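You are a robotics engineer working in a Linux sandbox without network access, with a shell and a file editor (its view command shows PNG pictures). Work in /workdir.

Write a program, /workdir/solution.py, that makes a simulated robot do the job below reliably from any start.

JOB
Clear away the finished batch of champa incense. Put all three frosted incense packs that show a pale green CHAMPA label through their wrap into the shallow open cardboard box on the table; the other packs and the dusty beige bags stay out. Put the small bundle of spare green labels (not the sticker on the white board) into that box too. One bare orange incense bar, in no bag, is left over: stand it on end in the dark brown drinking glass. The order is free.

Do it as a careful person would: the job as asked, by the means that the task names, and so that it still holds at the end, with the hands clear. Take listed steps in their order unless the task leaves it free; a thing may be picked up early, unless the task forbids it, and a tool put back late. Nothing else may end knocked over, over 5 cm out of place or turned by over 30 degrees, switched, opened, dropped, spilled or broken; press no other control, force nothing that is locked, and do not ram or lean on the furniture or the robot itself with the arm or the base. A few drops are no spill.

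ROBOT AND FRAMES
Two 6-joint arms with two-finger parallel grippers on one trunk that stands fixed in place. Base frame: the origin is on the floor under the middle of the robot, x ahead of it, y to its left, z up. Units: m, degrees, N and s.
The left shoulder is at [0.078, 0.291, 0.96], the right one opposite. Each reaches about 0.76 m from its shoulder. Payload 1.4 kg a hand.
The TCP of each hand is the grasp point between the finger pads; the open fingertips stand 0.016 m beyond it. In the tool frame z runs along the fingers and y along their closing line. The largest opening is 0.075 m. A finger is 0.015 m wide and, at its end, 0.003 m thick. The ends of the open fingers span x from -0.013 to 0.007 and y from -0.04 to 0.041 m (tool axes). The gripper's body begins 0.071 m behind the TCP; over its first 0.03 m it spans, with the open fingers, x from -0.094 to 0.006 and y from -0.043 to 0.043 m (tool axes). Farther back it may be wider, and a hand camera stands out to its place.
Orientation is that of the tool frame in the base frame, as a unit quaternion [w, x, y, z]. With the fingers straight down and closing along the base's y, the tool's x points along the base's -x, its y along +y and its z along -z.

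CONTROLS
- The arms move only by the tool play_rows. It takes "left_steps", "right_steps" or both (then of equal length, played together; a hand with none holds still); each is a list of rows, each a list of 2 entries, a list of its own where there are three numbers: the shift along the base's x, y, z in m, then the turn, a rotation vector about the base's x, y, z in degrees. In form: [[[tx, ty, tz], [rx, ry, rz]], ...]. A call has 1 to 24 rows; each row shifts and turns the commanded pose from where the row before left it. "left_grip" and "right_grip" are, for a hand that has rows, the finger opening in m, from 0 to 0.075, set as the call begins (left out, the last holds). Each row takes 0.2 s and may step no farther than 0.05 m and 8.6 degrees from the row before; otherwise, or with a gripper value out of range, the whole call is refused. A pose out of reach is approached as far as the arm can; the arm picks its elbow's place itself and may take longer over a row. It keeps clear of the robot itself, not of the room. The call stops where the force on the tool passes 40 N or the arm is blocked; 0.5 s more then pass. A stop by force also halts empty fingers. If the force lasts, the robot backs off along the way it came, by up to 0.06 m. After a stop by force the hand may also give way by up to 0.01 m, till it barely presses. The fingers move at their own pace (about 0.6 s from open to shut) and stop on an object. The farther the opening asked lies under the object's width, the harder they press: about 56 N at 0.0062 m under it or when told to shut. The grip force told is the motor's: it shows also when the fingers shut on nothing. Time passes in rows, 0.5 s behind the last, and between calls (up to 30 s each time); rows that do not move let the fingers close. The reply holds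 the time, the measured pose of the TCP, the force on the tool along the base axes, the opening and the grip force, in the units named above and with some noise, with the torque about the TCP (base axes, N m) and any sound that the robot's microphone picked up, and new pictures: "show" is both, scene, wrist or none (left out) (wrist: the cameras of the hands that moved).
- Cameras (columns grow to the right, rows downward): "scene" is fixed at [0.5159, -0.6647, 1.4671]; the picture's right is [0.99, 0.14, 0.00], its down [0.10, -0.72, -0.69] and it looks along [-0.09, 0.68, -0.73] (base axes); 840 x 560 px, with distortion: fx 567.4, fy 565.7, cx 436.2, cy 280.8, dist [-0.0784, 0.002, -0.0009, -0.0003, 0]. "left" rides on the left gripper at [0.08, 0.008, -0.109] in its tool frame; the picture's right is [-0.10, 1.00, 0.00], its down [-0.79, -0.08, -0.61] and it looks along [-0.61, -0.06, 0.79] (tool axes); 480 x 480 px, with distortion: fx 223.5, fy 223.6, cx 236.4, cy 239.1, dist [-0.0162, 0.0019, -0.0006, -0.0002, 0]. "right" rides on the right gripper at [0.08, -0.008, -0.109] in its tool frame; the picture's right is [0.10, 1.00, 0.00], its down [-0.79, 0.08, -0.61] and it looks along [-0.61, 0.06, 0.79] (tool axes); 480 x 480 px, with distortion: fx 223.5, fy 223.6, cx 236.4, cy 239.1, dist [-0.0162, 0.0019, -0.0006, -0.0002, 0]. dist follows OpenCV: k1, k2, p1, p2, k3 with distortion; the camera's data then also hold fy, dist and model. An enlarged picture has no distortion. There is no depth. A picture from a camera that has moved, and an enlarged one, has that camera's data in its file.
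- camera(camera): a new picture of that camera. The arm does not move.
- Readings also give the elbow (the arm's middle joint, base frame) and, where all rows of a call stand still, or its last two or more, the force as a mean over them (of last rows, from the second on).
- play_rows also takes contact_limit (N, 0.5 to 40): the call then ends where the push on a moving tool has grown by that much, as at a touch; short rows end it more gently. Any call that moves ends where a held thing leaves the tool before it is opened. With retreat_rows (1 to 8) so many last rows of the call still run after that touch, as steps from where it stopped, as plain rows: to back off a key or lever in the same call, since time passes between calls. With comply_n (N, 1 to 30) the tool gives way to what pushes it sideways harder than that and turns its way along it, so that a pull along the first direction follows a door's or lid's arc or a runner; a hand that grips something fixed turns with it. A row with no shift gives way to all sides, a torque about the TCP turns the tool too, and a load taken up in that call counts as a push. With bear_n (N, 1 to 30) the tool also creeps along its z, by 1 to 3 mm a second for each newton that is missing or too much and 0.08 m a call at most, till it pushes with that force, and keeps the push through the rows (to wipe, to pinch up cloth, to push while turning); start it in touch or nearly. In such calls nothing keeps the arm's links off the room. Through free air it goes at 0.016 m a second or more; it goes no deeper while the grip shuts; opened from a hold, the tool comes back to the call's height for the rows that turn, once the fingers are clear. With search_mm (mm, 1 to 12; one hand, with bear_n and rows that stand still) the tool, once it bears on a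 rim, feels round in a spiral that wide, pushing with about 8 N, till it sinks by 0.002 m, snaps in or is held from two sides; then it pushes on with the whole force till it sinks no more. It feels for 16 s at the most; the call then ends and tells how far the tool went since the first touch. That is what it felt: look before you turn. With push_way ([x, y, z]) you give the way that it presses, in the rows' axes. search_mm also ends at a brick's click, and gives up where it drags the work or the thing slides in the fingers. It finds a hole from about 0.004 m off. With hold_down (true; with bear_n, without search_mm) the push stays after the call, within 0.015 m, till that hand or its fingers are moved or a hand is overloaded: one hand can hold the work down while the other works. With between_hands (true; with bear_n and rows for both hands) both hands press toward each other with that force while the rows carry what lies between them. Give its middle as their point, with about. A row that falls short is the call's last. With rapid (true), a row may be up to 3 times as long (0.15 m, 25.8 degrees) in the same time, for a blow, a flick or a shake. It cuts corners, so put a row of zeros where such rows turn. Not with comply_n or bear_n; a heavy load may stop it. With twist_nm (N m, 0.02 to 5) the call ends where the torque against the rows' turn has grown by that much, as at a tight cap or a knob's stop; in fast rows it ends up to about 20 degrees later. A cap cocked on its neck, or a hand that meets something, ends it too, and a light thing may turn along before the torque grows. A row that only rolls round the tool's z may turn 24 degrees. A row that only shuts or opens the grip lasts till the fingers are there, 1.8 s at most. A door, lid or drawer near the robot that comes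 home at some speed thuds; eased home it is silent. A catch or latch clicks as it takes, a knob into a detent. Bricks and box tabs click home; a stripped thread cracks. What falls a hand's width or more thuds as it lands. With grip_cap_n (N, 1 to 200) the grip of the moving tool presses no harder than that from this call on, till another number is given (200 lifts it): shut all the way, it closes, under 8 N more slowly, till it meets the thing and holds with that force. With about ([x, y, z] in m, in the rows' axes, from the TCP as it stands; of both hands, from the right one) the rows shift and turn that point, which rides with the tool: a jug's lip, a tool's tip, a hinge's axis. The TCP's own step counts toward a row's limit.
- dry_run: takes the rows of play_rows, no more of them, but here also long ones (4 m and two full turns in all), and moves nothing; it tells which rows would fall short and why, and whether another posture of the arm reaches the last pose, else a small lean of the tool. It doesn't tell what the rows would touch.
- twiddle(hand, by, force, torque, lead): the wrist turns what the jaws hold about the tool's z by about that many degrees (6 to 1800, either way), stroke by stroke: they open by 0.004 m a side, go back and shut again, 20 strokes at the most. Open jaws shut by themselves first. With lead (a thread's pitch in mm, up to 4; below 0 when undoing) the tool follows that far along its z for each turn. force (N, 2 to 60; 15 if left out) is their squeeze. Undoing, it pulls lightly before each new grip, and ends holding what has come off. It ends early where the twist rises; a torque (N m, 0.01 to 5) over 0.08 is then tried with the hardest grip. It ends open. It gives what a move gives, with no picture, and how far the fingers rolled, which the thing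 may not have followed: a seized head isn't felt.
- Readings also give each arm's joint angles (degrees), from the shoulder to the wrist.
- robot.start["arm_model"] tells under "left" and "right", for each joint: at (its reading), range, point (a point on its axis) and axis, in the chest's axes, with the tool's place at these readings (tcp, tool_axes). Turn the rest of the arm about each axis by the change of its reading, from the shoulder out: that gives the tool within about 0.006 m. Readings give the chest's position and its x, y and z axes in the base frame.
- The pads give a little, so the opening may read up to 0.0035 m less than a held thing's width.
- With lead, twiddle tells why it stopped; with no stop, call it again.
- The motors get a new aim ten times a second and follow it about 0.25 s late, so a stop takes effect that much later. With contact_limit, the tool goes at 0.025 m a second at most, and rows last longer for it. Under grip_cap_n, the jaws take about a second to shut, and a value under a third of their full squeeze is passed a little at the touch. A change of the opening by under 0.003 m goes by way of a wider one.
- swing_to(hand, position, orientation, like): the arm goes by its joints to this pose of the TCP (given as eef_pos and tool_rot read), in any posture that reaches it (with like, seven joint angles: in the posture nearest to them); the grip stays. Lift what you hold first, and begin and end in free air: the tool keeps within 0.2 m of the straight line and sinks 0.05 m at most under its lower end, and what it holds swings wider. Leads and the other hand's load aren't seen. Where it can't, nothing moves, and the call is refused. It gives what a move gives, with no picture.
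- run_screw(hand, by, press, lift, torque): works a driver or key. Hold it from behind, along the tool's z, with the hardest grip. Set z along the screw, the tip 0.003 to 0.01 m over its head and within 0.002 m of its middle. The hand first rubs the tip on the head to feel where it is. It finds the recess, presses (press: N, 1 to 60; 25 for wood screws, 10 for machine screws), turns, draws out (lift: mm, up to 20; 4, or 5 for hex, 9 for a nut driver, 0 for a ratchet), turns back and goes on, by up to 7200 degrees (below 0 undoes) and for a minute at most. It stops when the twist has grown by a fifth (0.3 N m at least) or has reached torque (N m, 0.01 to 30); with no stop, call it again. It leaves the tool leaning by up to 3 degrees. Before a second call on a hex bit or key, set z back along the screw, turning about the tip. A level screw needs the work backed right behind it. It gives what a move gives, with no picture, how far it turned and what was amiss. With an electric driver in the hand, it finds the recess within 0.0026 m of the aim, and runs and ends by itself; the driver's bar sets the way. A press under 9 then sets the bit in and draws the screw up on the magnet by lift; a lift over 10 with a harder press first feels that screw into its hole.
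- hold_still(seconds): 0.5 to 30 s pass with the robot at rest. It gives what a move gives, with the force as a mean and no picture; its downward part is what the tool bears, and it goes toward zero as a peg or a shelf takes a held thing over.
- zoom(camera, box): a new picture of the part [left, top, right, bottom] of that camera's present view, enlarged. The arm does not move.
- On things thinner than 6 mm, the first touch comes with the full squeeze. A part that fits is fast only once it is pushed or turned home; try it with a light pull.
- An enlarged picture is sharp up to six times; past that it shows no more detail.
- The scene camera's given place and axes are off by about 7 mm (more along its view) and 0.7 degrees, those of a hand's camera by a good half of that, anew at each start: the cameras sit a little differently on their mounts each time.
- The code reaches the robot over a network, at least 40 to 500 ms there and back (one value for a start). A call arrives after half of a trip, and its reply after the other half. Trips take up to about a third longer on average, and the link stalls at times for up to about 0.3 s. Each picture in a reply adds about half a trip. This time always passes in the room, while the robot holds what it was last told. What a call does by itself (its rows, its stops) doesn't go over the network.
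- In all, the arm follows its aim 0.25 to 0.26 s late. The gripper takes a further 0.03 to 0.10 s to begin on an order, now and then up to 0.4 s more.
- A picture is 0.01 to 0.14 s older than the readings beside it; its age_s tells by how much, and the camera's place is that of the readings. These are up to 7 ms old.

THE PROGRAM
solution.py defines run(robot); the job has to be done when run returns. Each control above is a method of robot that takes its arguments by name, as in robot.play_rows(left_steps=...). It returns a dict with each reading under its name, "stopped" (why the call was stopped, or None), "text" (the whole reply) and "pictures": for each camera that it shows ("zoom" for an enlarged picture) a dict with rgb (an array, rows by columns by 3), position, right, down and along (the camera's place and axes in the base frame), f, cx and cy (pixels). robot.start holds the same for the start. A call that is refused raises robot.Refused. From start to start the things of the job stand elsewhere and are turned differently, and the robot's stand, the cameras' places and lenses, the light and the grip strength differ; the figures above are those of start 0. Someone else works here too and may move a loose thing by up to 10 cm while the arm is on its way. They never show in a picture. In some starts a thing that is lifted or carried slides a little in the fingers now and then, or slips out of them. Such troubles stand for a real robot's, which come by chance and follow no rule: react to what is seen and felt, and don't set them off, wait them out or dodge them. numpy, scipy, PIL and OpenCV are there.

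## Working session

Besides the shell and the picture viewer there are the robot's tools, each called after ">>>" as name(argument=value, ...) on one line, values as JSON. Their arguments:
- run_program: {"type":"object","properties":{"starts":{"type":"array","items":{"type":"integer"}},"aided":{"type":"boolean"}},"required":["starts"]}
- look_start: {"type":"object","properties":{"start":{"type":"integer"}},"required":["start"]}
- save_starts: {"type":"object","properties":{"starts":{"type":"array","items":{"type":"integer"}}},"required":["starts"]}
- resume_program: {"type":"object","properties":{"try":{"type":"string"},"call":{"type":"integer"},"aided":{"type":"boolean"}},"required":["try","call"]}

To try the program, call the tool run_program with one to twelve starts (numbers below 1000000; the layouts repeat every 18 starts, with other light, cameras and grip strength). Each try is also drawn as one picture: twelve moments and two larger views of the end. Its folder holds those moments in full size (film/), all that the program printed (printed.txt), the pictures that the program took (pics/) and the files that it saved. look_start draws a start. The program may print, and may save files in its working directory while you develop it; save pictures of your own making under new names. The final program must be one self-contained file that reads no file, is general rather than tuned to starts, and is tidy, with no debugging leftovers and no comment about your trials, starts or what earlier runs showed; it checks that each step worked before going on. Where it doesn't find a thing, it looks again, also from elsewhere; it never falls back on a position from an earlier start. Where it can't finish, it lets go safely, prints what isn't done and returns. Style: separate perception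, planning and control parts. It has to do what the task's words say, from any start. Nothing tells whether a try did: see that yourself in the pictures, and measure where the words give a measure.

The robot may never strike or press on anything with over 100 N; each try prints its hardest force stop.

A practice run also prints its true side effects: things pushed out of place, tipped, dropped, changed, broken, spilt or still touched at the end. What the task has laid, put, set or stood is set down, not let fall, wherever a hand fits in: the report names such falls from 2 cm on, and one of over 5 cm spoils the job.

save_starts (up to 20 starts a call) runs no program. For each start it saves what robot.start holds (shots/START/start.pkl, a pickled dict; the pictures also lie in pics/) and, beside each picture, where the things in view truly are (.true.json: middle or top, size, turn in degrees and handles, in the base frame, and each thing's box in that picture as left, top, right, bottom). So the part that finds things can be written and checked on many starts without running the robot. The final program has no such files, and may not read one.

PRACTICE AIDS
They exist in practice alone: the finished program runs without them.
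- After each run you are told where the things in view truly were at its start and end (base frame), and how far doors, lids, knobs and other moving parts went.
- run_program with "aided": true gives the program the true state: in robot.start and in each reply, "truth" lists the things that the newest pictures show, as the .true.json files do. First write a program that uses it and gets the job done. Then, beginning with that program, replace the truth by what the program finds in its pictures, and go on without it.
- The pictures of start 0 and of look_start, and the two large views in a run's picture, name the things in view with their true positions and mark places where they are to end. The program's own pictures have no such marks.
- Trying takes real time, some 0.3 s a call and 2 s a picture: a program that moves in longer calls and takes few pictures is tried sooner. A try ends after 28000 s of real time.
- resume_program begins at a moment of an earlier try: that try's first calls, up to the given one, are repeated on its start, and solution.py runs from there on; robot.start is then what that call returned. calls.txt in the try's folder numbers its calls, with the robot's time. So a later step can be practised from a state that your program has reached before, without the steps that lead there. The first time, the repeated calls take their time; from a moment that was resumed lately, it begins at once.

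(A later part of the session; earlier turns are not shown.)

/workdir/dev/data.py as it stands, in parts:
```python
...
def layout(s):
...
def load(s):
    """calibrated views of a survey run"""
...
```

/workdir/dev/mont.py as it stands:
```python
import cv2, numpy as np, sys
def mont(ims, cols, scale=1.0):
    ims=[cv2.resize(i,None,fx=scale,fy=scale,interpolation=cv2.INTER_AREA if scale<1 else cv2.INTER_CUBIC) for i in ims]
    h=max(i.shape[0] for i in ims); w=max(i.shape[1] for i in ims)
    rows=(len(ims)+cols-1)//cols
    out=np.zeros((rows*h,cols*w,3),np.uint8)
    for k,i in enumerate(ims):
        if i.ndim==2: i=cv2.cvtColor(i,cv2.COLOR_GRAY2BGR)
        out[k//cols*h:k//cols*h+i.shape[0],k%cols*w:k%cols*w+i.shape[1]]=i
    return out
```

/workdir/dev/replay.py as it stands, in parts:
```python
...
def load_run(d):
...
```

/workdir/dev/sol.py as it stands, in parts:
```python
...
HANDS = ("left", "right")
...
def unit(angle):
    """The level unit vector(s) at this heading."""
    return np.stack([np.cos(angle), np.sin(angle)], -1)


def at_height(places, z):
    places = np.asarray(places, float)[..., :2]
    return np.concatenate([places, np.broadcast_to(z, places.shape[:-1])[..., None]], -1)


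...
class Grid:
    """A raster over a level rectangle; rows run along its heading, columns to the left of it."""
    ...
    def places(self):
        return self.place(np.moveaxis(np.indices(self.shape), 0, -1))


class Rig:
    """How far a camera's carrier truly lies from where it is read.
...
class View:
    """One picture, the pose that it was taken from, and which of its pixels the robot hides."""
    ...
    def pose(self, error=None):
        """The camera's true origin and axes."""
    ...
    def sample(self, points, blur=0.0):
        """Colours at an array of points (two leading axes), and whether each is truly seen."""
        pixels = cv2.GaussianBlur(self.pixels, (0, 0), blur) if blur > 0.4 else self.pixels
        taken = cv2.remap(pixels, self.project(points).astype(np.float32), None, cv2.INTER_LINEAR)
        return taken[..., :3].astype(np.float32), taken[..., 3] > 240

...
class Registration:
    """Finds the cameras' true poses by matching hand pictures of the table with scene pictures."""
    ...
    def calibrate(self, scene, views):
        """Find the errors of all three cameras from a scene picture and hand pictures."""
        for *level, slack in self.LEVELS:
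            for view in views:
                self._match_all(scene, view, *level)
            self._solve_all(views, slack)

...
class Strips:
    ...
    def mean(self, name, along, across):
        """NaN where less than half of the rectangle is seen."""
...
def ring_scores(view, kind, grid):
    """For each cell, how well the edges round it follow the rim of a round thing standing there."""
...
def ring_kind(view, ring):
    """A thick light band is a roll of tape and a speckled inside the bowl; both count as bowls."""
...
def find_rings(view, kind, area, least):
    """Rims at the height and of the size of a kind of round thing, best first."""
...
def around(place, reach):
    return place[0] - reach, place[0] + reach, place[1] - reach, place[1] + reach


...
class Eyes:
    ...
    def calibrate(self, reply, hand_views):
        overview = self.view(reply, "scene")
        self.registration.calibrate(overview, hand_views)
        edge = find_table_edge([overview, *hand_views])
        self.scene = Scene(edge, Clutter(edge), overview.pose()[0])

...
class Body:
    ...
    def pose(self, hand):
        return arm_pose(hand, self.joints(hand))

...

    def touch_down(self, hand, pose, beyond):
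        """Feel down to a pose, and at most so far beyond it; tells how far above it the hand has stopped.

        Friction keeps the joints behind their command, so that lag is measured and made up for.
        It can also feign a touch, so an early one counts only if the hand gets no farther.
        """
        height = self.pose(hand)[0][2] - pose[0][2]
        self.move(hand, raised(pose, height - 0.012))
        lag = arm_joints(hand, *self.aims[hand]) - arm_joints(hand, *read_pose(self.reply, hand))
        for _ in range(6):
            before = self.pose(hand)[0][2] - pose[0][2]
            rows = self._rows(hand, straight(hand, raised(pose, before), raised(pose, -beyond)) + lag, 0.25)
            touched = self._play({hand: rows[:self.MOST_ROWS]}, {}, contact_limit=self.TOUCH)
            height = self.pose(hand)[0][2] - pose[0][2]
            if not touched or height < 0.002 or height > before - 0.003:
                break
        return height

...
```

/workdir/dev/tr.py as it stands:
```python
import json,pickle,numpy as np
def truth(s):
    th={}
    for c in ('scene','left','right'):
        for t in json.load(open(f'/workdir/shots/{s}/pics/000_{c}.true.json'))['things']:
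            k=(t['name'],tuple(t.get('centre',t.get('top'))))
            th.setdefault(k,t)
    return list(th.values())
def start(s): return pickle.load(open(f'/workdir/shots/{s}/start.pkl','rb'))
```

```bash
cd /workdir/runs; for s in 54 55 56 57 59 60 61 63 64 65; do echo "== $s"; grep -h -E '^touch_down|stopped|SHORT' 010_start$s/trace.txt | sed -E 's/wall [0-9\/]+ //; s/\(.*hand\): the force on the tool changed.*//' | cut -c1-120 | tr '\n' ';' | sed 's/touch_down/\n   TD/g' | sed -E 's/ +/ /g' | head -14; echo; done
```

```text
== 54
 #12 left rows 4 t 37.6 p [396. 5. 775.] F [-1. 0. -0.] w 0.0462 stopped in row 4 ;
 TD height 0.9 off [ 2. -1. 1.]; #18 left rows 7 t 57.5 p [387. 12. 777.] F [1. 0. 0.] w 0.0131 stopped in row 6 ;
 TD height 1.0 off [-1. 0. 1.];
 TD height -5.7 off [ 1. 1. -6.];
 TD height -14.2 off [ -1. -1. -14.]; #43 right rows 4 t 131.8 p [353. 109. 795.] F [-1. -2. -1.] w 0.0724 stopped in row 2 ; #44 right rows 4 t 133.2 p [351. 109. 792.] F [ 0. 0. -1.] w 0.0724 stopped in row 2 ; #45 right rows 3 t 134.4 p [351. 108. 789.] F [ 5. 8. -1.] w 0.0724 stopped in row 1 ;
 TD height 10.4 off [-3. -3. 10.]; #50 right rows 11 t 148.5 p [ 441. -223. 785.] F [ 1. -1. 1.] w 0.0354 stopped in row 10 ; #51 right rows 4 t 149.9 p [ 441. -224. 784.] F [-0. 1. 1.] w 0.0354 stopped in row 2 ;
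 TD height 4.4 off [-1. -2. 4.];
 TD height -2.0 off [ 1. 0. -2.]; #69 left rows 4 t 201.3 p [370. 203. 767.] F [ 2. -0. -0.] w 0.075 stopped in row 4 ;
 TD height 1.3 off [-4. 2. 1.]; #74 left rows 8 t 213.8 p [356. 71. 768.] F [ 1. -1. -1.] w 0.0416 stopped in row 7 ; #75 left rows 3 t 215.3 p [356. 71. 769.] F [ 4. -4. -0.] w 0.0416 stopped in row 2 ;
 TD height 3.8 off [-2. 1. 4.];
 TD height -7.3 off [ 1. 3. -7.]; #92 right rows 10 t 258.6 p [ 382. -194. 775.] F [-2. -0. -0.] w 0.0416 stopped in row 10 ;
 TD height -7.1 off [ 5. 3. -7.]; #99 left rows 4 t 279.3 p [489. 142. 769.] F [-3. 1. 0.] w 0.0685 stopped in row 4 ; #100 left rows 2 t 280.6 p [488. 142. 768.] F [-0. 0. 0.] w 0.0685 stopped in row 2 ;
 TD height 1.6 off [ 1. -2. 2.]; #103 left rows 2 t 284.4 p [488. 144. 846.] F [ 1. -1. 0.] w 0.0 stopped in row 1 (left hand): the held thing left t;note !!!! pack: stopped in row 1 (left hand): the held thing left the tool; #113 left rows 4 t 308.8 p [479. 147. 771.] F [ 2. -0. 0.] w 0.0683 stopped in row 4 ;
 TD height 0.6 off [ 6. -1. 1.]; #118 left rows 7 t 321.1 p [408. 28. 773.] F [ 0. -0. 0.] w 0.0336 stopped in row 7 ;

== 55
 #10 right rows 4 t 35.3 p [316. 13. 765.] F [-2. -2. 1.] w 0.0461 stopped in row 4 ; #11 right rows 3 t 36.7 p [316. 12. 765.] F [ 0. -0. 1.] w 0.0461 stopped in row 3 ;
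 TD height 6.7 off [ 1. -0. 7.]; #19 right rows 14 t 55.3 p [596. -86. 903.] F [-0. -1. -0.] w 0.0133 stopped in row 14 ; #20 right rows 3 t 57.2 p [596. -86. 903.] F [1. 0. 1.] w 0.0133 stopped in row 3 ;
 TD height 2.6 off [3. 2. 3.];
 TD height -7.7 off [ 2. -1. -8.]; #39 right rows 5 t 107.4 p [302. 159. 786.] F [ -3. -10. 0.] w 0.0693 stopped in row 2 ; #40 right rows 5 t 108.6 p [303. 157. 787.] F [-2. -6. 0.] w 0.0693 stopped in row 2 ;
 TD height 25.6 off [-0. -2. 26.]; #46 right rows 4 t 132.4 p [304. 161. 785.] F [ 0. 2. -1.] w 0.0693 stopped in row 1 ; #47 right rows 4 t 133.3 p [304. 160. 787.] F [-1. -3. 1.] w 0.0693 stopped in row 1 ;
 TD height 26.0 off [ 1. 2. 26.]; #53 right rows 5 t 155.2 p [396. 109. 766.] F [-2. -3. -0.] w 0.0726 stopped in row 4 ; #54 right rows 4 t 156.2 p [397. 108. 767.] F [1. 2. 0.] w 0.0726 stopped in row 1 ;
 TD height 17.0 off [ 1. -2. 17.];
== 56
 #11 left rows 5 t 35.2 p [445. 83. 768.] F [0. 0. 1.] w 0.0459 stopped in row 5 ;
 TD height -0.8 off [-1. 1. -1.]; #19 left rows 16 t 53.8 p [566. -46. 904.] F [ 1. -0. -1.] w 0.0133 stopped in row 16 ; #20 left rows 4 t 55.9 p [567. -46. 904.] F [ 2. -0. -1.] w 0.0133 stopped in row 4 ;
 TD height 7.1 off [ 1. -1. 7.]; #28 right rows 4 t 81.2 p [321. 144. 799.] F [-3. -5. -1.] w 0.0718 stopped in row 1 ;
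 TD height 29.8 off [-1. 3. 30.]; #34 left rows 4 t 103.2 p [312. 134. 766.] F [ 1. -0. 1.] w 0.0723 stopped in row 4 ;
 TD height 0.1 off [-0. 2. 0.]; #39 left rows 11 t 114.1 p [ 337. -106. 851.] F [-0. 0. -1.] w 0.0355 stopped in row 2 ; #40 left rows 10 t 115.2 p [ 337. -106. 852.] F [-2. 4. -1.] w 0.0355 stopped in row 1 ;
 TD height 82.2 off [-2. 1. 82.]; #45 left rows 7 t 127.0 p [324. 105. 767.] F [0. 1. 0.] w 0.0355 stopped in row 7 ;
 TD height 0.4 off [-0. 0. 0.]; #55 right rows 4 t 154.1 p [325. 111. 774.] F [-5. -5. 1.] w 0.0718 stopped in row 4 ; #56 right rows 2 t 155.3 p [324. 112. 775.] F [-2. -4. -1.] w 0.0718 stopped in row 2 ;
 TD height 4.2 off [-0. 1. 4.]; #61 right rows 10 t 168.8 p [ 317. -158. 769.] F [-0. 0. 0.] w 0.0356 stopped in row 9 ;
 TD height -0.4 off [-1. -1. -0.]; #68 left rows 4 t 190.3 p [533. 235. 793.] F [ 5. -1. -0.] w 0.0071 stopped in row 2 ; #69 left rows 5 t 191.5 p [533. 234. 791.] F [-0. -0. -1.] w 0.0071 stopped in row 1 ;
 TD height 23.7 off [-0. 1. 24.];
== 57
 #9 left rows 4 t 36.1 p [498. 58. 793.] F [-5. 4. -0.] w 0.0459 stopped in row 2 ; #10 left rows 4 t 37.4 p [499. 58. 793.] F [-5. 2. -1.] w 0.0459 stopped in row 1 ;
 TD height 23.2 off [-0. 1. 23.]; #16 right rows 4 t 62.4 p [466. 65. 792.] F [ 1. 2. -1.] w 0.046 stopped in row 2 ; #17 right rows 4 t 63.7 p [467. 64. 792.] F [-2. -1. -0.] w 0.046 stopped in row 2 ;
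 TD height 22.1 off [-1. -1. 22.]; #23 right rows 5 t 91.6 p [444. 67. 769.] F [ 0. -0. -0.] w 0.046 stopped in row 5 ;
 TD height -0.8 off [ 4. 3. -1.]; #28 right rows 8 t 104.8 p [392. 75. 770.] F [-1. -1. 0.] w 0.0136 stopped in row 8 ;
 TD height -1.1 off [-0. 4. -1.]; #37 left rows 5 t 130.8 p [401. 63. 794.] F [-1. -0. -1.] w 0.0459 stopped in row 2 ; #38 left rows 5 t 132.2 p [398. 64. 795.] F [ 0. 1. -1.] w 0.0459 stopped in row 2 ;
 TD height 23.9 off [ 0. -0. 24.];
== 59
 #11 right rows 4 t 35.4 p [398. 26. 787.] F [-1. -1. -1.] w 0.036 stopped in row 2 ; #12 right rows 4 t 36.5 p [400. 27. 788.] F [1. 2. 1.] w 0.036 stopped in row 1 ;
 TD height 23.2 off [ 0. -0. 23.]; #18 left rows 4 t 60.9 p [414. 10. 770.] F [-0. 1. 0.] w 0.036 stopped in row 4 ;
 TD height -1.4 off [ 5. -3. -1.]; #23 left rows 8 t 71.8 p [336. 92. 769.] F [-0. -0. 1.] w 0.0134 stopped in row 8 ;
 TD height -0.6 off [-0. -0. -1.]; #32 right rows 4 t 98.2 p [324. 113. 784.] F [ 2. 3. -1.] w 0.046 stopped in row 2 ; #33 right rows 3 t 99.6 p [324. 114. 784.] F [0. 1. 0.] w 0.046 stopped in row 2 ;
 TD height 16.2 off [-1. 1. 16.]; #39 right rows 4 t 124.2 p [322. 112. 796.] F [ 2. 7. -0.] w 0.046 stopped in row 1 ;
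 TD height 26.0 off [-2. -1. 26.];
== 60
 #9 left rows 4 t 33.7 p [409. 29. 779.] F [-1. 2. -1.] w 0.0458 stopped in row 2 ; #10 left rows 4 t 34.7 p [410. 28. 779.] F [ 2. -2. -1.] w 0.0458 stopped in row 1 ;
 TD height 17.3 off [ 1. 0. 17.]; #16 left rows 5 t 58.1 p [412. 27. 767.] F [ 1. 0. -0.] w 0.0458 stopped in row 5 ; #17 left rows 3 t 59.4 p [412. 27. 767.] F [-1. -0. -0.] w 0.0458 stopped in row 2 ;
 TD height 5.1 off [ 3. -1. 5.]; #22 left rows 7 t 69.0 p [298. 16. 768.] F [ 0. -1. 0.] w 0.0135 stopped in row 6 ; #23 left rows 3 t 70.3 p [297. 16. 768.] F [-0. -0. 1.] w 0.0135 stopped in row 2 ;
 TD height 3.5 off [-0. -0. 4.]; #31 left rows 4 t 93.5 p [393. 19. 767.] F [ 0. -0. 1.] w 0.0452 stopped in row 4 ; #32 left rows 3 t 94.5 p [394. 18. 768.] F [ 3. -2. -0.] w 0.0452 stopped in row 2 ;
 TD height 4.5 off [ 1. -1. 4.]; #40 left rows 16 t 111.5 p [ 627. -102. 901.] F [ 0. -0. -0.] w 0.0134 stopped in row 15 ; #41 left rows 4 t 113.6 p [ 627. -103. 901.] F [ 0. -1. -0.] w 0.0134 stopped in row 4 ;
 TD height 6.4 off [ 0. -3. 6.]; #49 left rows 4 t 137.8 p [536. 144. 766.] F [1. 1. 0.] w 0.0088 stopped in row 4 ; #50 left rows 2 t 138.9 p [536. 144. 767.] F [-2. 1. 0.] w 0.0088 stopped in row 1 ;
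 TD height 4.4 off [-1. 0. 4.]; #61 right rows 4 t 166.0 p [307. 150. 773.] F [-0. -1. -0.] w 0.0689 stopped in row 2 ;
 TD height 18.1 off [-1. -3. 18.]; #67 right rows 4 t 190.5 p [309. 152. 780.] F [-2. -3. -0.] w 0.0689 stopped in row 2 ; #68 right rows 4 t 191.8 p [309. 153. 781.] F [0. 0. 1.] w 0.0689 stopped in row 2 ;
 TD height 26.4 off [ 0. 1. 26.];
== 61
 #12 right rows 4 t 35.4 p [300. 104. 789.] F [ 1. 1. -1.] w 0.0462 stopped in row 2 ; #13 right rows 4 t 36.6 p [300. 105. 788.] F [-3. -7. -1.] w 0.0462 stopped in row 1 ;
 TD height 17.0 off [-0. -2. 17.]; #19 right rows 5 t 60.7 p [303. 105. 803.] F [ 1. 0. -0.] w 0.0462 stopped in row 2 ; #20 right rows 5 t 61.8 p [303. 106. 803.] F [1. 2. 0.] w 0.0462 stopped in row 1 ;
 TD height 30.1 off [ 2. 1. 30.]; #26 left rows 4 t 88.0 p [294. 35. 769.] F [-0. 1. 1.] w 0.0459 stopped in row 4 ; #27 left rows 2 t 89.2 p [294. 36. 769.] F [ 2. -1. 0.] w 0.0459 stopped in row 2 ;
 TD height 2.9 off [-1. 2. 3.]; #32 left rows 8 t 100.6 p [335. 2. 769.] F [ 0. -1. 0.] w 0.0136 stopped in row 8 ; #33 left rows 3 t 102.1 p [334. 2. 770.] F [ 4. -2. -1.] w 0.0135 stopped in row 2 ;
 TD height 6.1 off [-1. -1. 6.]; #42 left rows 4 t 128.8 p [288. -44. 784.] F [-1. 1. -1.] w 0.0364 stopped in row 2 ; #43 left rows 4 t 130.0 p [287. -45. 782.] F [ 0. -2. 0.] w 0.0364 stopped in row 2 ;
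 TD height 15.4 off [-1. 2. 15.];
== 63
 #11 right rows 4 t 38.8 p [331. 77. 776.] F [ 2. 3. -1.] w 0.072 stopped in row 3 ; #12 right rows 3 t 40.1 p [330. 77. 777.] F [ 0. -0. -1.] w 0.072 stopped in row 1 ;
 TD height 5.3 off [-3. -3. 5.]; #17 right rows 11 t 53.7 p [ 454. -297. 776.] F [-2. -1. -1.] w 0.0354 stopped in row 10 ; #18 right rows 4 t 55.4 p [ 454. -297. 777.] F [-4. -0. 0.] w 0.0354 stopped in row 3 ;
 TD height 6.2 off [-2. -0. 6.]; #25 left rows 4 t 82.4 p [417. 24. 769.] F [ 1. 0. -0.] w 0.0461 stopped in row 4 ;
 TD height -1.1 off [ 1. -0. -1.]; #30 left rows 7 t 94.3 p [347. 24. 770.] F [ 3. -2. -0.] w 0.0135 stopped in row 7 ;
 TD height -0.3 off [-1. 2. -0.]; #39 left rows 4 t 121.3 p [303. -17. 767.] F [ 0. -1. 2.] w 0.0465 stopped in row 4 ;
 TD height -0.6 off [-1. 1. -1.]; #47 left rows 15 t 142.0 p [605. -56. 903.] F [-1. -0. -0.] w 0.0134 stopped in row 15 ;
 TD height -7.6 off [-1. 0. -8.]; #55 left rows 4 t 168.3 p [525. 185. 767.] F [1. 0. 0.] w 0.0088 stopped in row 4 ;
 TD height 0.3 off [-2. 2. 0.]; #67 left rows 4 t 197.2 p [428. 155. 767.] F [-2. 1. 0.] w 0.0686 stopped in row 4 ;
 TD height -1.5 off [-3. 2. -2.]; #72 left rows 8 t 210.8 p [321. 69. 766.] F [ 0. -0. 0.] w 0.0336 stopped in row 8 ;
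 TD height 2.0 off [1. 1. 2.]; #83 right rows 4 t 238.9 p [320. 60. 790.] F [0. 0. 0.] w 0.0691 stopped in row 2 ; #84 right rows 4 t 240.4 p [318. 60. 791.] F [-1. -2. 1.] w 0.0691 stopped in row 2 ;
 TD height 19.4 off [-1. -2. 19.]; #90 right rows 4 t 262.8 p [319. 65. 772.] F [ 0. 0. -0.] w 0.0691 stopped in row 4 ; #91 right rows 3 t 264.2 p [319. 64. 773.] F [-2. -4. 1.] w 0.0691 stopped in row 2 ;
 TD height 7.1 off [0. 0. 7.]; #96 right rows 11 t 275.1 p [ 452. -235. 843.] F [-1. 0. -1.] w 0.0341 stopped in row 3 ; #97 right rows 9 t 276.7 p [ 454. -234. 837.] F [ 1. 0. -2.] w 0.0338 stopped in row 2 ; #98 right rows 9 t 280.8 p [ 454. -232. 773.] F [ 0. -0. -0.] w 0.0338 stopped in row 8 ;
 TD height 2.0 off [-2. 2. 2.]; #105 left rows 4 t 301.3 p [319. 210. 766.] F [-0. 0. 1.] w 0.075 stopped in row 4 ;
 TD height -1.5 off [-3. 2. -2.]; #110 left rows 8 t 313.4 p [382. -16. 769.] F [ 0. -0. 1.] w 0.0414 stopped in row 7 ;

== 64
 #10 left rows 4 t 36.4 p [360. 109. 767.] F [ 0. -0. 0.] w 0.0461 stopped in row 4 ;
 TD height -1.8 off [-1. -0. -2.]; #18 left rows 15 t 48.8 p [ 402. -313. 1046.] F [-4. 7. -3.] w 0.0136 stopped in row 2 ; #19 left rows 15 t 49.8 p [ 402. -314. 1049.] F [ 1. -2. 1.] w 0.0136 stopped in row 1 ;
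 TD height 133.3 off [ -0. 1. 133.]; #24 left rows 8 t 63.2 p [369. 78. 768.] F [1. 0. 0.] w 0.0136 stopped in row 8 ;
 TD height -1.6 off [-3. -1. -2.]; #32 left rows 4 t 88.2 p [367. 82. 786.] F [ 0. -0. -1.] w 0.0463 stopped in row 2 ; #33 left rows 3 t 89.6 p [367. 80. 784.] F [-1. -0. 0.] w 0.0463 stopped in row 2 ;
 TD height 13.9 off [-2. 0. 14.]; #39 left rows 4 t 114.8 p [370. 80. 768.] F [ 0. -0. 1.] w 0.0463 stopped in row 4 ;
 TD height -1.9 off [ 0. 1. -2.]; #47 left rows 15 t 127.1 p [ 402. -315. 1059.] F [-2. 4. -1.] w 0.0134 stopped in row 1 ;
 TD height 144.1 off [ -1. -0. 144.]; #52 left rows 8 t 140.3 p [251. 170. 770.] F [ 1. -2. -0.] w 0.0134 stopped in row 7 ;
 TD height 1.3 off [-1. 0. 1.];
== 65
 #10 right rows 5 t 34.2 p [332. 104. 787.] F [ 4. 6. -2.] w 0.0462 stopped in row 2 ; #11 right rows 4 t 35.3 p [332. 102. 784.] F [-2. -2. -1.] w 0.0462 stopped in row 1 ;
 TD height 17.3 off [-1. -5. 17.]; #17 right rows 5 t 60.0 p [334. 105. 795.] F [-2. -2. -1.] w 0.0462 stopped in row 2 ; #18 right rows 5 t 61.1 p [334. 106. 793.] F [ 0. -2. 0.] w 0.0462 stopped in row 1 ;
 TD height 23.3 off [-1. -1. 23.]; #24 right rows 5 t 85.3 p [328. 114. 801.] F [-3. -5. 0.] w 0.0462 stopped in row 1 ; #25 right rows 5 t 86.7 p [329. 113. 798.] F [-1. -2. -0.] w 0.0462 stopped in row 2 ;
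 TD height 27.0 off [ 0. 1. 27.];
```

```bash
cd /workdir/runs; head -32 010_start64/trace.txt | sed -E 's/wall [0-9\/]+ //; s/\(.*hand\): the force on the tool changed.*//'| cut -c1-220; echo; grep -v -E '^(find_holders|locate)' 010_start54/trace.txt | sed -E 's/wall [0-9\/]+ //; s/\(.*hand\): the force on the tool changed.*//; s/survey box.*bowl[^|]*\|/survey/'| cut -c1-170 | sed -n '/#2[0-9] /,$p' | grep -E '====|!!!!|touch|survey|confirm|lookout|bar_|covers|w 0\.0( |0)' 
```

```text
   #1 left rows 6 t 1.9 p [428. 161. 943.] F [-6.  1. -2.] w 0.0749  
   #2 left rows 11 t 5.0 p [ 241.  440. 1000.] F [2. 0. 2.] w 0.0749  
calibrate edge 0.199 [[-1.2, -0.8, 1.9, -0.9, -1.4, 5.4], [0.4, 2.2, -3.0, 3.3, 2.1, -1.2]]
find_holders box [ 328. -120.] 11 s0.66 glass [ 409. -319.] 0 s0.87
survey box [ 328. -120.] 11 s0.66 | glass [ 409. -319.] 0 s0.87 | bowl [ 326. -433.] 0 s0.85 | bowl [564. 290.] 0 s0.84 | pack [380. 165.] -6 s0.87 | pack [386. 202.] -6 s0.83 | pack [375. 243.] -6 s0.80 | bar [295.  76.
next_action ==== put bar [295.  76.] 26 s0.88 left pitch -15 at [359. 107. 767.] open 46 to [ 401. -301.  908.] cost 2.3
   #7 left rows 12 t 29.9 p [357. 108. 841.] F [-5.  2.  0.] w 0.0461  
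locate n 78 shift [ 2. -0. -3.] own [-0.0, 0.2, 0.1, -0.8, 0.2, 0.2]
find_holders box [ 328. -120.] 11 s0.48 glass [ 409. -319.] 0 s0.87
   #8 left rows 3 t 32.3 p [360. 106. 804.] F [-1.  0.  1.] w 0.0461  
confirm bar [299.  78.] 27 s0.88 | wrist: bar [302.  80.] 27 s0.73 like 0.48 -1.00
   #9 left rows 2 t 33.8 p [362. 108. 798.] F [-0. -1.  1.] w 0.0461  
   #10 left rows 4 t 36.4 p [360. 109. 767.] F [ 0. -0.  0.] w 0.0461 stopped in row 4 
touch_down height -1.8 off [-1. -0. -2.]
   #11 left rows 1 t 37.7 p [360. 109. 767.] F [0. 0. 0.] w 0.0136  
   #12 left rows 3 t 39.0 p [358. 110. 843.] F [ 1.  1. -2.] w 0.0136  
   #13 left rows 18 t 43.7 p [ 396. -304. 1084.] F [-4.  6. -2.] w 0.0136  
find_holders box [ 328. -119.] 11 s0.83 glass [ 409. -319.] 0 s0.87
find_bar_foot [-6.  6. -2.] s0.82 expected foot [ 409. -318.  927.] top [ 405. -308. 1097.]
   #15 left rows 3 t 45.7 p [ 401. -310. 1068.] F [-2.  5. -0.] w 0.0136  
find_bar_foot [-6.  8. -5.] s0.80 expected foot [ 414. -324.  911.] top [ 410. -314. 1080.]
   #17 left rows 2 t 47.4 p [ 402. -312. 1064.] F [-0. -1.  2.] w 0.0136  
   #18 left rows 15 t 48.8 p [ 402. -313. 1046.] F [-4.  7. -3.] w 0.0136 stopped in row 2 
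   #19 left rows 15 t 49.8 p [ 402. -314. 1049.] F [ 1. -2.  1.] w 0.0136 stopped in row 1 
touch_down height 133.3 off [ -0.   1. 133.]
note !!!! bar: something is in the way where it should go
   #20 left rows 2 t 50.9 p [ 401. -311. 1094.] F [ 1. -1.  1.] w 0.0136  
new_goal ==== shift bar [295.  76.] 26 s0.88 left pitch -15 at [359. 107. 767.] open 46 to [372.  81. 767.] cost 0.0
   #21 left rows 2 t 52.3 p [ 400. -308. 1109.] F [-4.  6. -3.] w 0.0136  
   #22 left rows 19 t 57.2 p [375.  80. 840.] F [-1.  1.  1.] w 0.0136  
find_holders box [ 328. -120.] 11 s0.43 glass [ 409. -319.] 0 s0.87
locate n 72 shift [ 1. -0. -4.] own [0.0, 0.2, 0.4, -0.8, 0.2, 0.1]

survey pack [358.  86.] -6 s0.89 | pack [481. 153.] -7 s0.79 | pack [470. 194.] -7 s0.78 | bundle [678. 139.] -71 s0.93 | bar [440. -13.] -34 s0.91
next_action ==== put bar [440. -13.] -34 s0.91 right pitch -3 at [383.  26. 766.] open 46 to [607. -45. 907.] cost 1.8
confirm bar [438. -12.] -34 s0.91 | wrist: bar [436. -11.] -34 s0.71 like 0.66 0.99
touch_down height -5.7 off [ 1.  1. -6.]
find_bar_foot [-1. -4. -1.] s0.90 expected foot [614. -41. 937.] top [ 616.  -40. 1107.]
find_bar_foot [-1. -6. -2.] s0.89 expected foot [616. -39. 915.] top [ 619.  -38. 1085.]
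touch_down height -14.2 off [ -1.  -1. -14.]
bar_in_glass 0.77
survey pack [358.  86.] -6 s0.89 | pack [481. 153.] -7 s0.79 | pack [470. 194.] -7 s0.78 | bundle [678. 139.] -71 s0.93
next_action ==== put pack [358.  86.] -6 s0.89 right pitch 9 at [355.  86. 766.] open 72 to [ 432. -227.  770.] cost 0.2
confirm pack [358.  85.] -6 s0.89 | wrist: pack [358.  85.] -6 s0.85 like 0.84 0.92
touch_down height 10.4 off [-3. -3. 10.]
touch_down height 4.4 off [-1. -2.  4.]
covers_box_floor 0.693708080485468
survey pack [481. 153.] -7 s0.79 | pack [470. 194.] -7 s0.78 | bundle [678. 139.] -71 s0.93
next_action ==== push pack [470. 194.] -7 s0.78 left pitch 20 at [573. 181. 766.] open 8 to [460. 195. 766.] cost 2.6
   #55 left rows 13 t 166.4 p [582. 173. 846.] F [-3.  2.  0.] w 0.0084  
   #56 left rows 3 t 168.9 p [582. 175. 809.] F [ 1. -0.  2.] w 0.0084  
confirm pack [470. 194.] -7 s0.78 | wrist: pack [498. 189.] -3 s0.32 like 0.74 0.95
   #57 left rows 2 t 170.8 p [583. 175. 803.] F [ 0. -0.  1.] w 0.0084  
   #58 left rows 4 t 173.4 p [584. 178. 771.] F [-2.  0.  5.] w 0.0083  
touch_down height -2.0 off [ 1.  0. -2.]
   #59 left rows 7 t 175.7 p [484. 190. 772.] F [ 4. -1.  0.] w 0.0084  
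   #60 left rows 3 t 177.1 p [479. 192. 845.] F [ 0.  0. -0.] w 0.0084  
   #61 left rows 11 t 180.5 p [251. 446. 999.] F [2. 0. 2.] w 0.0084  
survey bundle [678. 139.] -71 s0.93 | pack [480. 154.] -7 s0.88 | pack [383. 207.] -7 s0.76
next_action ==== shift pack [383. 207.] -7 s0.76 left pitch 3 at [369. 209. 766.] open 75 to [354.  85. 766.] cost 1.5
confirm pack [382. 205.] -9 s0.76 | wrist: pack [380. 205.] -9 s0.67 like 0.73 0.72
touch_down height 1.3 off [-4.  2.  1.]
touch_down height 3.8 off [-2.  1.  4.]
survey bundle [678. 139.] -71 s0.93 | pack [480. 154.] -7 s0.88 | pack [359.  67.] -63 s0.78
next_action ==== put pack [359.  67.] -63 s0.78 right pitch 3 at [360.  65. 766.] open 75 to [ 375. -205.  770.] cost 0.2
confirm pack [353.  65.] -64 s0.78 | wrist: pack [352.  67.] -64 s0.76 like 0.72 0.91
touch_down height -7.3 off [ 1.  3. -7.]
touch_down height -7.1 off [ 5.  3. -7.]
covers_box_floor 0.7407740774077408
survey bundle [678. 139.] -71 s0.93 | pack [480. 154.] -7 s0.88
next_action ==== shift pack [480. 154.] -7 s0.88 left pitch 3 at [478. 154. 766.] open 69 to [368.  73. 766.] cost 2.3
confirm pack [481. 150.] -8 s0.88 | wrist: pack [482. 150.] -8 s0.60 like 0.82 0.91
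touch_down height 1.6 off [ 1. -2.  2.]
   #102 left rows 3 t 283.3 p [488. 144. 846.] F [ 5. -3. -1.] w 0.0  
note !!!! pack: it has slipped from the fingers
   #103 left rows 2 t 284.4 p [488. 144. 846.] F [ 1. -1.  0.] w 0.0 stopped in row 1 (left hand): the held thing left the tool; the commanded pose is now the  
note !!!! pack: stopped in row 1 (left hand): the held thing left the tool
   #104 left rows 2 t 285.6 p [486. 144. 874.] F [-2.  1. -2.] w 0.0  
   #105 left rows 12 t 289.2 p [ 251.  446. 1001.] F [2. 2. 3.] w 0.0  
survey bundle [678. 139.] -71 s0.93 | pack [476. 155.] -14 s0.87
next_action ==== shift pack [476. 155.] -14 s0.87 left pitch 15 at [461. 159. 766.] open 69 to [401.  46. 766.] cost 2.9
confirm pack [478. 151.] -14 s0.87 | wrist: pack [480. 151.] -14 s0.63 like 0.85 0.94
touch_down height 0.6 off [ 6. -1.  1.]
touch_down height -0.3 off [-0. -4. -0.]
survey bundle [678. 139.] -71 s0.93 | pack [403.  37.] -56 s0.91
next_action ==== put pack [403.  37.] -56 s0.91 right pitch 9 at [398.  44. 766.] open 69 to [ 394. -200.  784.] cost 1.6
confirm pack [400.  40.] -55 s0.91 | wrist: pack [398.  44.] -55 s0.86 like 0.82 0.94
touch_down height 17.5 off [-3. -1. 17.]
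note !!!! pack: the fingers have not got down beside it
survey bundle [678. 139.] -71 s0.93 | pack [403.  37.] -56 s0.91
```

View /workdir/runs/010_start54/film.png

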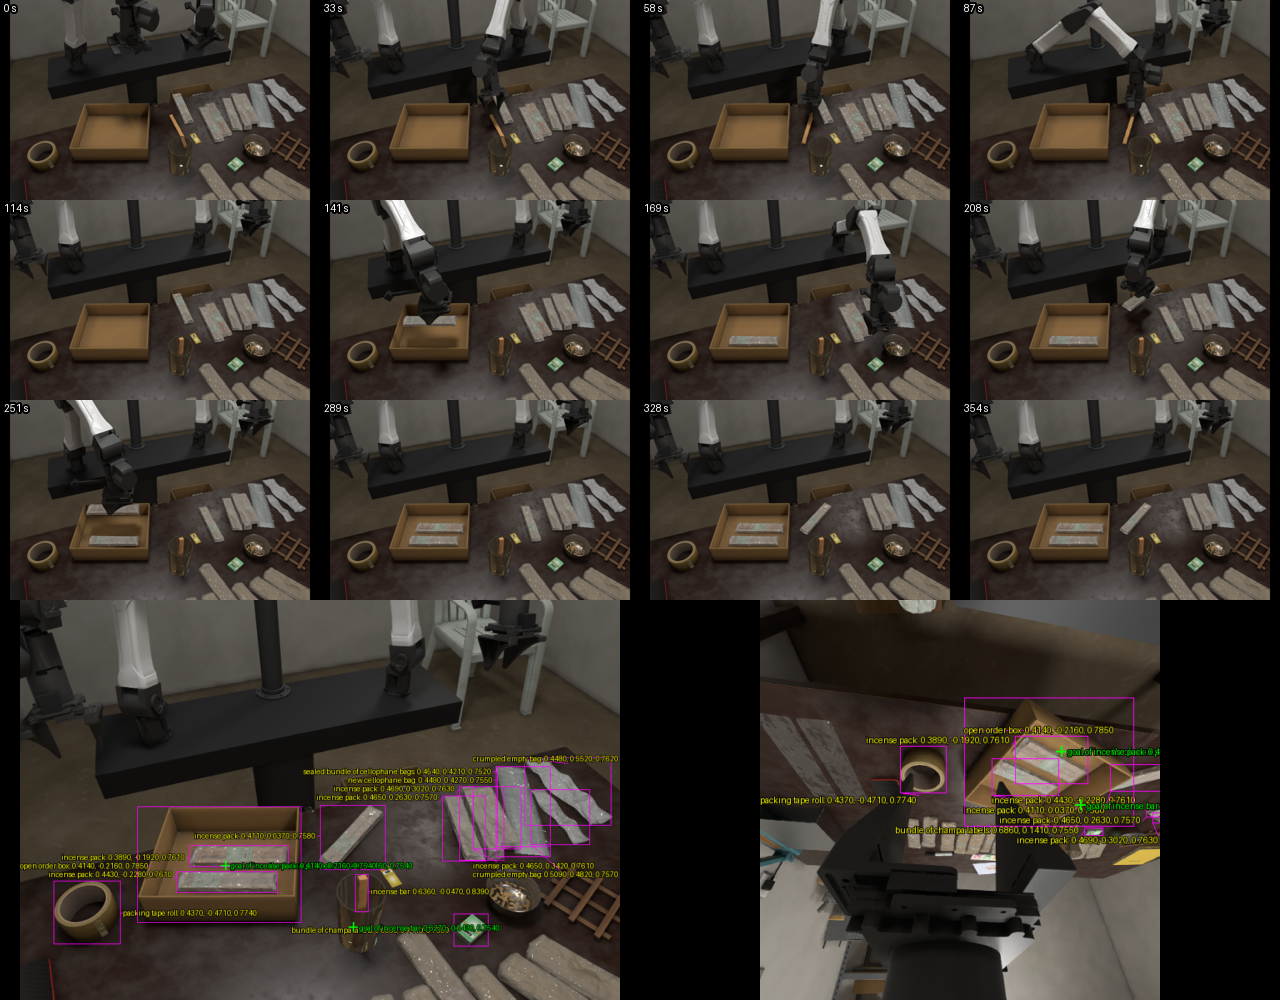

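```bash
cd /workdir/dev; cat t25.py t27.py data.py; ls ../runs ../runs/010_start64/pics | head -90
```

```text
"""cache: calibrated rigs + located hover views + overviews for aided runs"""
import sys, os, pickle, glob
from sol import *
from replay import *
def prep(run):
    log=load_run(run); f=f'/workdir/pics/cache_{run}.pkl'
    rigs={n:Rig() for n in('scene',)+HANDS}; reg=Registration(rigs)
    V=lambda n,c: View(log[n][2]['pictures'][c],c,rigs[c],log[n][2])
    cache=pickle.load(open(f,'rb')) if os.path.exists(f) else {}
    first=[V(n,h) for n in(0,1) for h in HANDS]; ov=V(2,'scene')
    if 'rig' not in cache:
        reg.calibrate(ov,first); cache['rig']={n:r.error for n,r in rigs.items()}; cache['first']=[v.own_error for v in first]
    for n in rigs: rigs[n].error=cache['rig'][n]
    for v,e in zip(first,cache['first']): v.own_error=e
    out=[]
    for n,(name,k,rep) in enumerate(log):
        P=rep.get('pictures',{})
        if name!='play_rows' or 'scene' not in P or n<2: continue
        hands=[h for h in HANDS if h in P]; sc=V(n,'scene')
        if not hands:
            parked=all(abs(rep[h+'_eef_pos'][1])>0.4 for h in HANDS)
            if parked: ov=sc
            out.append(('overview' if parked else 'scene',n,sc,None,rep)); continue
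        w=V(n,hands[0])
        if n not in cache:
            if rep[hands[0]+'_grasp_force']<10: reg.locate(ov,w)
            cache[n]=w.own_error
        w.own_error=cache[n]; out.append(('hover' if rep[hands[0]+'_grasp_force']<10 else 'carry',n,sc,w,rep))
    pickle.dump(cache,open(f,'wb'))
    return first,out,log
def truths(rep):
    T={}
    for t in rep.get('truth') or []:
        k={'incense bar':'bar','bundle of champa labels':'bundle'}.get(t['name'])
        if t['name']=='incense pack' and 'size' in t: k={(36,179):'pack1',(34,186):'pack2',(42,184):'pack3'}.get((round(t['size'][0]*1000),round(t['size'][1]*1000)))
        if k: T[k]=Thing(k.rstrip('123'),np.array(t['centre'][:2]),wrap(np.radians(t['yaw']+90),np.pi),(t['size'][1],t['size'][0],t['size'][2]),1.0,t['foot_top_z'][0])
    return T
if __name__=='__main__':
    for r in sys.argv[1:]: prep(r); print(r,flush=True)
from t8 import *
import sys, sol
np.set_printoptions(precision=0,suppress=True,linewidth=200)
class E2(Eyes):
    def close_up(self, view, points):
        if view.camera!='scene': return view
        for z in self.Z:
            px=z.project(points)
            if (px>0).all() and (px<z.pixels.shape[1::-1]).all(): return z
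        return view
class R: start={}
for s in range(int(sys.argv[1]),36,2):
    V=views(s); D=layout(s); e=E2(R); e.Z=[v for k,v in V.items() if v.camera=='scene' and k not in('scene','start')]
    e.scene=Scene(D['edge'],Clutter(D['edge']),V['scene'].pose()[0]); e.overview=V['scene']; e.find_holders([V['scene']]); e._find_bowls([V['scene']])
    sure={k:m.sure for k,m in MODELS.items()}; out=f'{s:2d} bowls {len(e.scene.bowls)}'
    for k in('pack','bar','bundle'):
        m=MODELS[k]; MODELS[k]=replace(m,sure=0.2,least=m.least); tr_=[p[0] for p in D['packs']] if k=='pack' else [D[k][0]]
        for vn in (('scene','left' if 'left' in V else 'left0') if k=='pack' else ('scene',)):
            F=e._find(V[vn],k); good=[t for t in F if min(np.linalg.norm(t.centre-c) for c in tr_)<0.025]
            out+=f' |{k[:2]} '+' '.join(f'{t.score*100:.0f}' for t in good)+' x'+' '.join(f'{t.score*100:.0f}' for t in F if t not in good)
            if vn=='scene': keep=good
        e.scene.loose+=keep; MODELS[k]=m
    print(out,flush=True)
from sol import *
import pickle,glob,os,time
import tr
from mont import mont
np.set_printoptions(precision=1,suppress=True,linewidth=200)
def fmt(e): return np.r_[np.degrees(e[:3]),e[3:]*1000]
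GL={3:(0.686,-0.047),12:(0.673,-0.054),15:(0.677,-0.083)}
def layout(s):
    T=tr.truth(s%18); D={}
    def o(t): return (np.array(t['centre'][:2]),wrap(np.radians(t['yaw']+90),np.pi),t['size'])
    P=[]
    for t in T:
        n=t['name']
        if n=='incense pack':
            if all(np.linalg.norm(o(t)[0]-p[0])>0.01 for p in P): P.append(o(t))
        elif n=='incense bar': D['bar']=o(t)
        elif n.startswith('bundle'): D['bundle']=o(t)
        elif n=='open order box': D['box']=o(t)
        elif 'tumbler' in n: D['glass']=np.array(t.get('centre',t.get('top'))[:2])
    P.sort(key=lambda p:p[0][1]); D['packs']=P[:3]; D['others']=P[3:]
    if 'glass' not in D: D['glass']=np.array(GL[s%18])
    D['shift']=np.round((P[1][0]-[0.486,0.151])/0.05)*0.05
    D['bowl']=D['shift']+[0.66,0.238]; D['edge']=0.3+D['shift'][0]; D['slip']=D['shift']+[0.529,0.065]
    return D
def load(s):
    """calibrated views of a survey run"""
    L=pickle.load(open(glob.glob(f'/workdir/runs/00[67]_start{s}/log.pkl')[0],'rb')); st=L[0][1]
    rigs={n:Rig() for n in('scene',)+HANDS}; V={}
    V['start']=View(st['pictures']['scene'],'scene',rigs['scene'],st)
    for h in HANDS: V[h+'0']=View(st['pictures'][h],h,rigs[h],st); V[h]=View(L[1][1]['pictures'][h],h,rigs[h],L[1][1])
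    pk=L[2][1]; V['scene']=View(pk['pictures']['scene'],'scene',rigs['scene'],pk)
    for tag,r in L[3:]: V[tag]=View(r['pictures']['zoom'],'scene',rigs['scene'],pk)
    f=f'/workdir/pics/cal{s}.pkl'; names=['left0','right0','left','right']
    if not os.path.exists(f):
        Registration(rigs).calibrate(V['scene'],[V[n] for n in names])
        pickle.dump(({n:r.error for n,r in rigs.items()},{n:V[n].own_error for n in names}),open(f,'wb'))
    a,b=pickle.load(open(f,'rb'))
    for n in a: rigs[n].error=a[n]
    for n in b: V[n].own_error=b[n]
    return V
def bgr(v,g,z,gain=1.0):
    rgb,seen=v.ortho(g,z); im=np.clip(255*(rgb*gain/255)**0.75,0,255)[...,::-1].astype(np.uint8); im[~seen]=im[~seen]//2+np.array([60,0,60],np.uint8); return np.ascontiguousarray(im)
def poly(im,g,P,col=(0,0,255)):
    cv2.polylines(im,[np.round(g.cell(P)[:,::-1]*8).astype(np.int32)],True,col,1,cv2.LINE_AA,3)
def rectP(c,a,l,w): return np.array([c+i*unit(a)*l/2+j*unit(a+np.pi/2)*w/2 for i,j in((1,1),(1,-1),(-1,-1),(-1,1))])
../runs:
002_start14
003_start14
004_start0
004_start10
004_start6
004_start8
005_start1
005_start14
005_start17
005_start3
005_start5
006_start18
006_start19
006_start20
006_start21
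006_start22
006_start23
006_start24
006_start25
006_start26
007_start27
007_start28
007_start29
007_start30
007_start31
007_start32
007_start33
007_start34
007_start35
008_start36
008_start37
008_start38
008_start39
008_start41
008_start43
008_start44
008_start45
008_start48
008_start49
008_start50
008_start53
009_start37
010_start54
010_start55
010_start56
010_start57
010_start58
010_start59
010_start60
010_start61
010_start62
010_start63
010_start64
010_start65

../runs/010_start64/pics:
000_left.json
000_left.png
000_right.json
000_right.png
000_scene.json
000_scene.png
001_left.json
001_left.png
001_right.json
001_right.png
002_scene.json
002_scene.png
003_zoom.json
003_zoom.png
005_zoom.json
005_zoom.png
006_zoom.json
006_zoom.png
007_zoom.json
007_zoom.png
008_left.json
008_left.png
008_scene.json
008_scene.png
009_left.json
009_left.png
009_scene.json
009_scene.png
015_left.json
015_left.png
015_scene.json
015_scene.png
016_zoom.json
```

```bash
cd /workdir/dev; cat > firsts.py <<'EOF'
from data import *
import re
from replay import load_run
def all_runs():
    return [os.path.basename(d) for d in sorted(glob.glob('/workdir/runs/0*_start*')) if os.path.exists(d+'/log.pkl') and d.split('/')[-1][:3] not in('002','003','004','005','009') and os.path.getsize(d+'/log.pkl')>0]
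def first_views(run):
    s=int(run.split('start')[1])
    if run[:3] in('006','007'):
        V=load(s); return s,V['scene'],[V[n] for n in('left0','right0','left','right')]
    log=load_run(run); f=f'/workdir/pics/cache_{run}.pkl'
    rigs={n:Rig() for n in('scene',)+HANDS}; reg=Registration(rigs)
    V=lambda n,c: View(log[n][2]['pictures'][c],c,rigs[c],log[n][2])
    cache=pickle.load(open(f,'rb')) if os.path.exists(f) else {}
    first=[V(n,h) for n in(0,1) for h in HANDS]; ov=V(2,'scene')
    if 'rig' not in cache:
        reg.calibrate(ov,first); cache['rig']={n:r.error for n,r in rigs.items()}; cache['first']=[v.own_error for v in first]; pickle.dump(cache,open(f,'wb'))
    for n in rigs: rigs[n].error=cache['rig'][n]
    for v,e in zip(first,cache['first']): v.own_error=e
    return s,ov,first
EOF
cat > t30.py <<'EOF'
from firsts import *
import sys
for run in all_runs()[int(sys.argv[1])::2]:
    s,ov,H=first_views(run); D=layout(s); out=f'{s:3d}'
    for r in find_rings(ov,'glass',(D['edge'],0.8,-0.45,0.4),0.42):
        true=np.linalg.norm(r.centre-D['glass'])<0.025
        hs=[]
        for v in H:
            g=Grid(r.centre,(0.13,0.13),0.0015); sc=ring_scores(v,'glass',g); near=np.linalg.norm(g.places()-r.centre,axis=-1)<0.01
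            seen=v.sample(at_height(r.centre+0.037*unit(np.arange(24)*np.pi/12)[None],0.875))[1].mean()
            hs.append(f'{sc[near].max()*100:.0f}' if seen>0.5 else '--')
        b=find_rings(ov,'bowl',around(ov.pose()[0][:2]+(r.centre-ov.pose()[0][:2])*(ov.pose()[0][2]-0.791)/(ov.pose()[0][2]-0.875),0.012),0.1)
        out+=f" |{'*' if true else ' '}{r.score*100:.0f} {ring_kind(ov,r)[0]} b{b[0].score*100 if b else 0:.0f} "+' '.join(hs)
    print(out,flush=True)
EOF
(python t30.py 0 > /tmp/a.txt & python t30.py 1 > /tmp/b.txt; wait); sort -n /tmp/a.txt /tmp/b.txt
```

```text
 18 | 88 b b87 -- 26 -- -- |*75 g b47 -- -- -- -- | 61 b b65 -- -- -- -- | 46 g b36 -- -- -- --
 19 | 88 b b88 -- -- -- 34 |*61 g b45 -- -- -- -- | 54 b b78 -- -- -- -- | 46 b b37 26 33 1 --
 20 | 90 b b86 -- 0 -- -- |*80 g b65 -- 39 40 -- | 72 b b82 -- -- -- 42
 21 | 89 b b87 -- 25 -- 3 |*66 g b34 -- -- -- -- | 54 b b73 -- -- -- --
 22 | 89 b b89 -- 40 -- 22 |*68 g b35 -- 34 -- -- | 52 b b73 -- -- -- 5 | 43 b b0 3 16 24 --
 23 | 89 b b89 -- 23 -- 5 |*69 g b37 -- -- -- -- | 55 b b76 -- -- -- -- | 42 g b40 27 19 12 --
 24 | 86 b b86 -- 18 -- 20 |*66 g b46 -- 40 -- -- | 57 b b81 -- -- -- 29 | 46 g b37 -- -- -- -- | 43 g b35 -- 13 -- --
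 25 | 89 b b89 -- 22 -- 22 | 71 b b78 -- -- -- -- |*70 g b40 -- -- -- -- | 46 g b37 -- -- -- --
 26 | 87 b b85 -- 26 -- -- |*68 g b34 -- -- -- -- | 54 b b82 -- -- -- --
 27 | 88 b b92 -- 30 -- 0 |*71 g b44 -- -- -- -- | 60 b b87 -- -- -- -- | 45 g b35 -- -- -- -- | 43 g b0 -- 5 -- 10
 28 | 87 b b86 -- -- -- 32 |*68 g b37 -- 37 60 -- | 54 b b76 -- -- -- 7
 29 | 90 b b87 -- 3 -- -- |*80 g b64 -- -- -- -- | 66 b b74 -- -- -- 3
 30 | 90 b b85 -- 3 -- -- |*84 g b79 -- -- -- -- | 72 b b78 -- -- -- -- | 42 g b40 -- -- -- --
 31 | 88 b b89 -- 18 -- 21 |*74 g b46 -- 42 -- -- | 57 b b59 -- -- -- 33 | 45 g b37 -- 0 -- --
 32 | 91 b b89 -- 5 -- -- |*65 g b49 -- -- -- -- | 64 b b74 -- -- -- 21
 33 |*69 g b37 -- -- -- -- | 54 b b73 -- -- -- --
 34 | 90 b b89 -- -- -- -- |*82 g b65 -- -- -- -- | 73 b b77 -- -- -- -12
 35 |*76 g b43 -- -- -- -- | 62 b b70 -- -- -- -- | 45 g b38 -2 8 -- 18 | 43 g b35 -- -- -- --
 36 | 87 b b87 -- 32 -- 20 |*78 g b43 -- -- -- -- | 60 b b83 -- -- -- -- | 43 g b35 -- -- -- --
 37 | 91 b b88 -- 25 -- 21 |*75 g b52 -- 47 -- -- | 63 b b74 -- -- -- --
 38 | 89 b b87 -- -- -- -- |*82 g b70 -- 45 -- -- | 74 b b84 -- -- -- -- | 42 g b36 5 -- -- --
 39 | 89 b b88 -- 1 -- -- |*74 g b36 -- -- -- -- | 59 b b84 -- -- -- 34 | 44 g b36 -- -- -- --
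 41 | 89 b b88 -- 11 -- 2 |*74 g b42 -- -- -- -- | 58 b b80 -- -- -- --
 43 | 89 b b88 -- 13 -- 1 |*78 g b62 -- -- -- -- | 68 b b84 -- -- -- -- | 44 g b37 0 -- -- --
 44 | 85 b b90 -- 31 -- -- |*74 g b39 31 -- -- -- | 62 b b82 -- -- -- -- | 43 g b35 3 -- -- --
 45 | 86 b b88 -- 25 -- 20 |*82 g b42 54 -- -- -- | 59 b b85 -- -- -- 36 | 45 g b38 -- -- -- --
 48 | 89 b b89 -- 20 -- 15 |*67 g b47 -- -- -- -- | 61 b b84 -- -- -- -- | 43 g b40 13 19 9 --
 49 | 88 b b87 -- -16 -- 7 |*70 g b40 -- -- 43 -- | 58 b b80 -- -- -- --
 50 | 89 b b88 -- 36 -- 20 |*68 g b41 -- -- -- -- | 55 b b78 -- -- -- 0 | 42 g b31 -- -- -- -- | 42 g b33 -- -1 -- --
 53 |*74 g b63 -- -- -- -- | 59 b b67 -- -- -- -- | 42 g b41 -- -- -- --
 54 | 89 b b87 -- -1 -- 20 |*69 b b41 -- -- -- -- | 60 b b75 -- -- -- --
 55 | 90 b b85 -- 15 -- -8 |*85 g b87 -- 42 -- -- | 68 b b70 -- -- -- --
 56 | 88 b b85 -- 26 -- 29 |*67 g b39 -- 44 -- -- | 50 b b0 -- -- -- 16
 57 | 89 b b87 -- 3 -- -- |*72 g b42 -- -- -- -- | 61 b b80 -- -- -- -14
 58 | 89 b b88 -- 35 -- 33 |*71 g b39 -- 50 38 -- | 61 b b71 3 -- -- 13 | 43 g b41 -- -- -- --
 59 | 80 b b79 -- -0 -- 1 |*74 g b66 -- -- -- -- | 65 b b69 -- -- -- --
 60 |*67 g b58 -- 47 -- -- | 63 b b67 -- -- -- --
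 61 |*73 g b55 -- -- -- -- | 60 b b65 -- -- -- --
 62 |*74 g b37 -- -- -- -- | 53 b b0 4 -- -3 3 | 43 g b36 7 -- -- --
 63 | 88 b b91 -- 38 -- 37 |*75 g b38 -- -- -- -- | 62 b b67 -- 2 -- -- | 45 g b41 -- -- -- -- | 44 g b37 -- -- -- --
 64 | 87 g b84 -- 15 -- 14 |*80 g b76 -- 30 61 -- | 69 b b85 -- -- -- -- | 43 g b37 -- -- -- --
 65 |*61 g b44 -- -- -- -- | 49 b b0 17 -- 12 18
```

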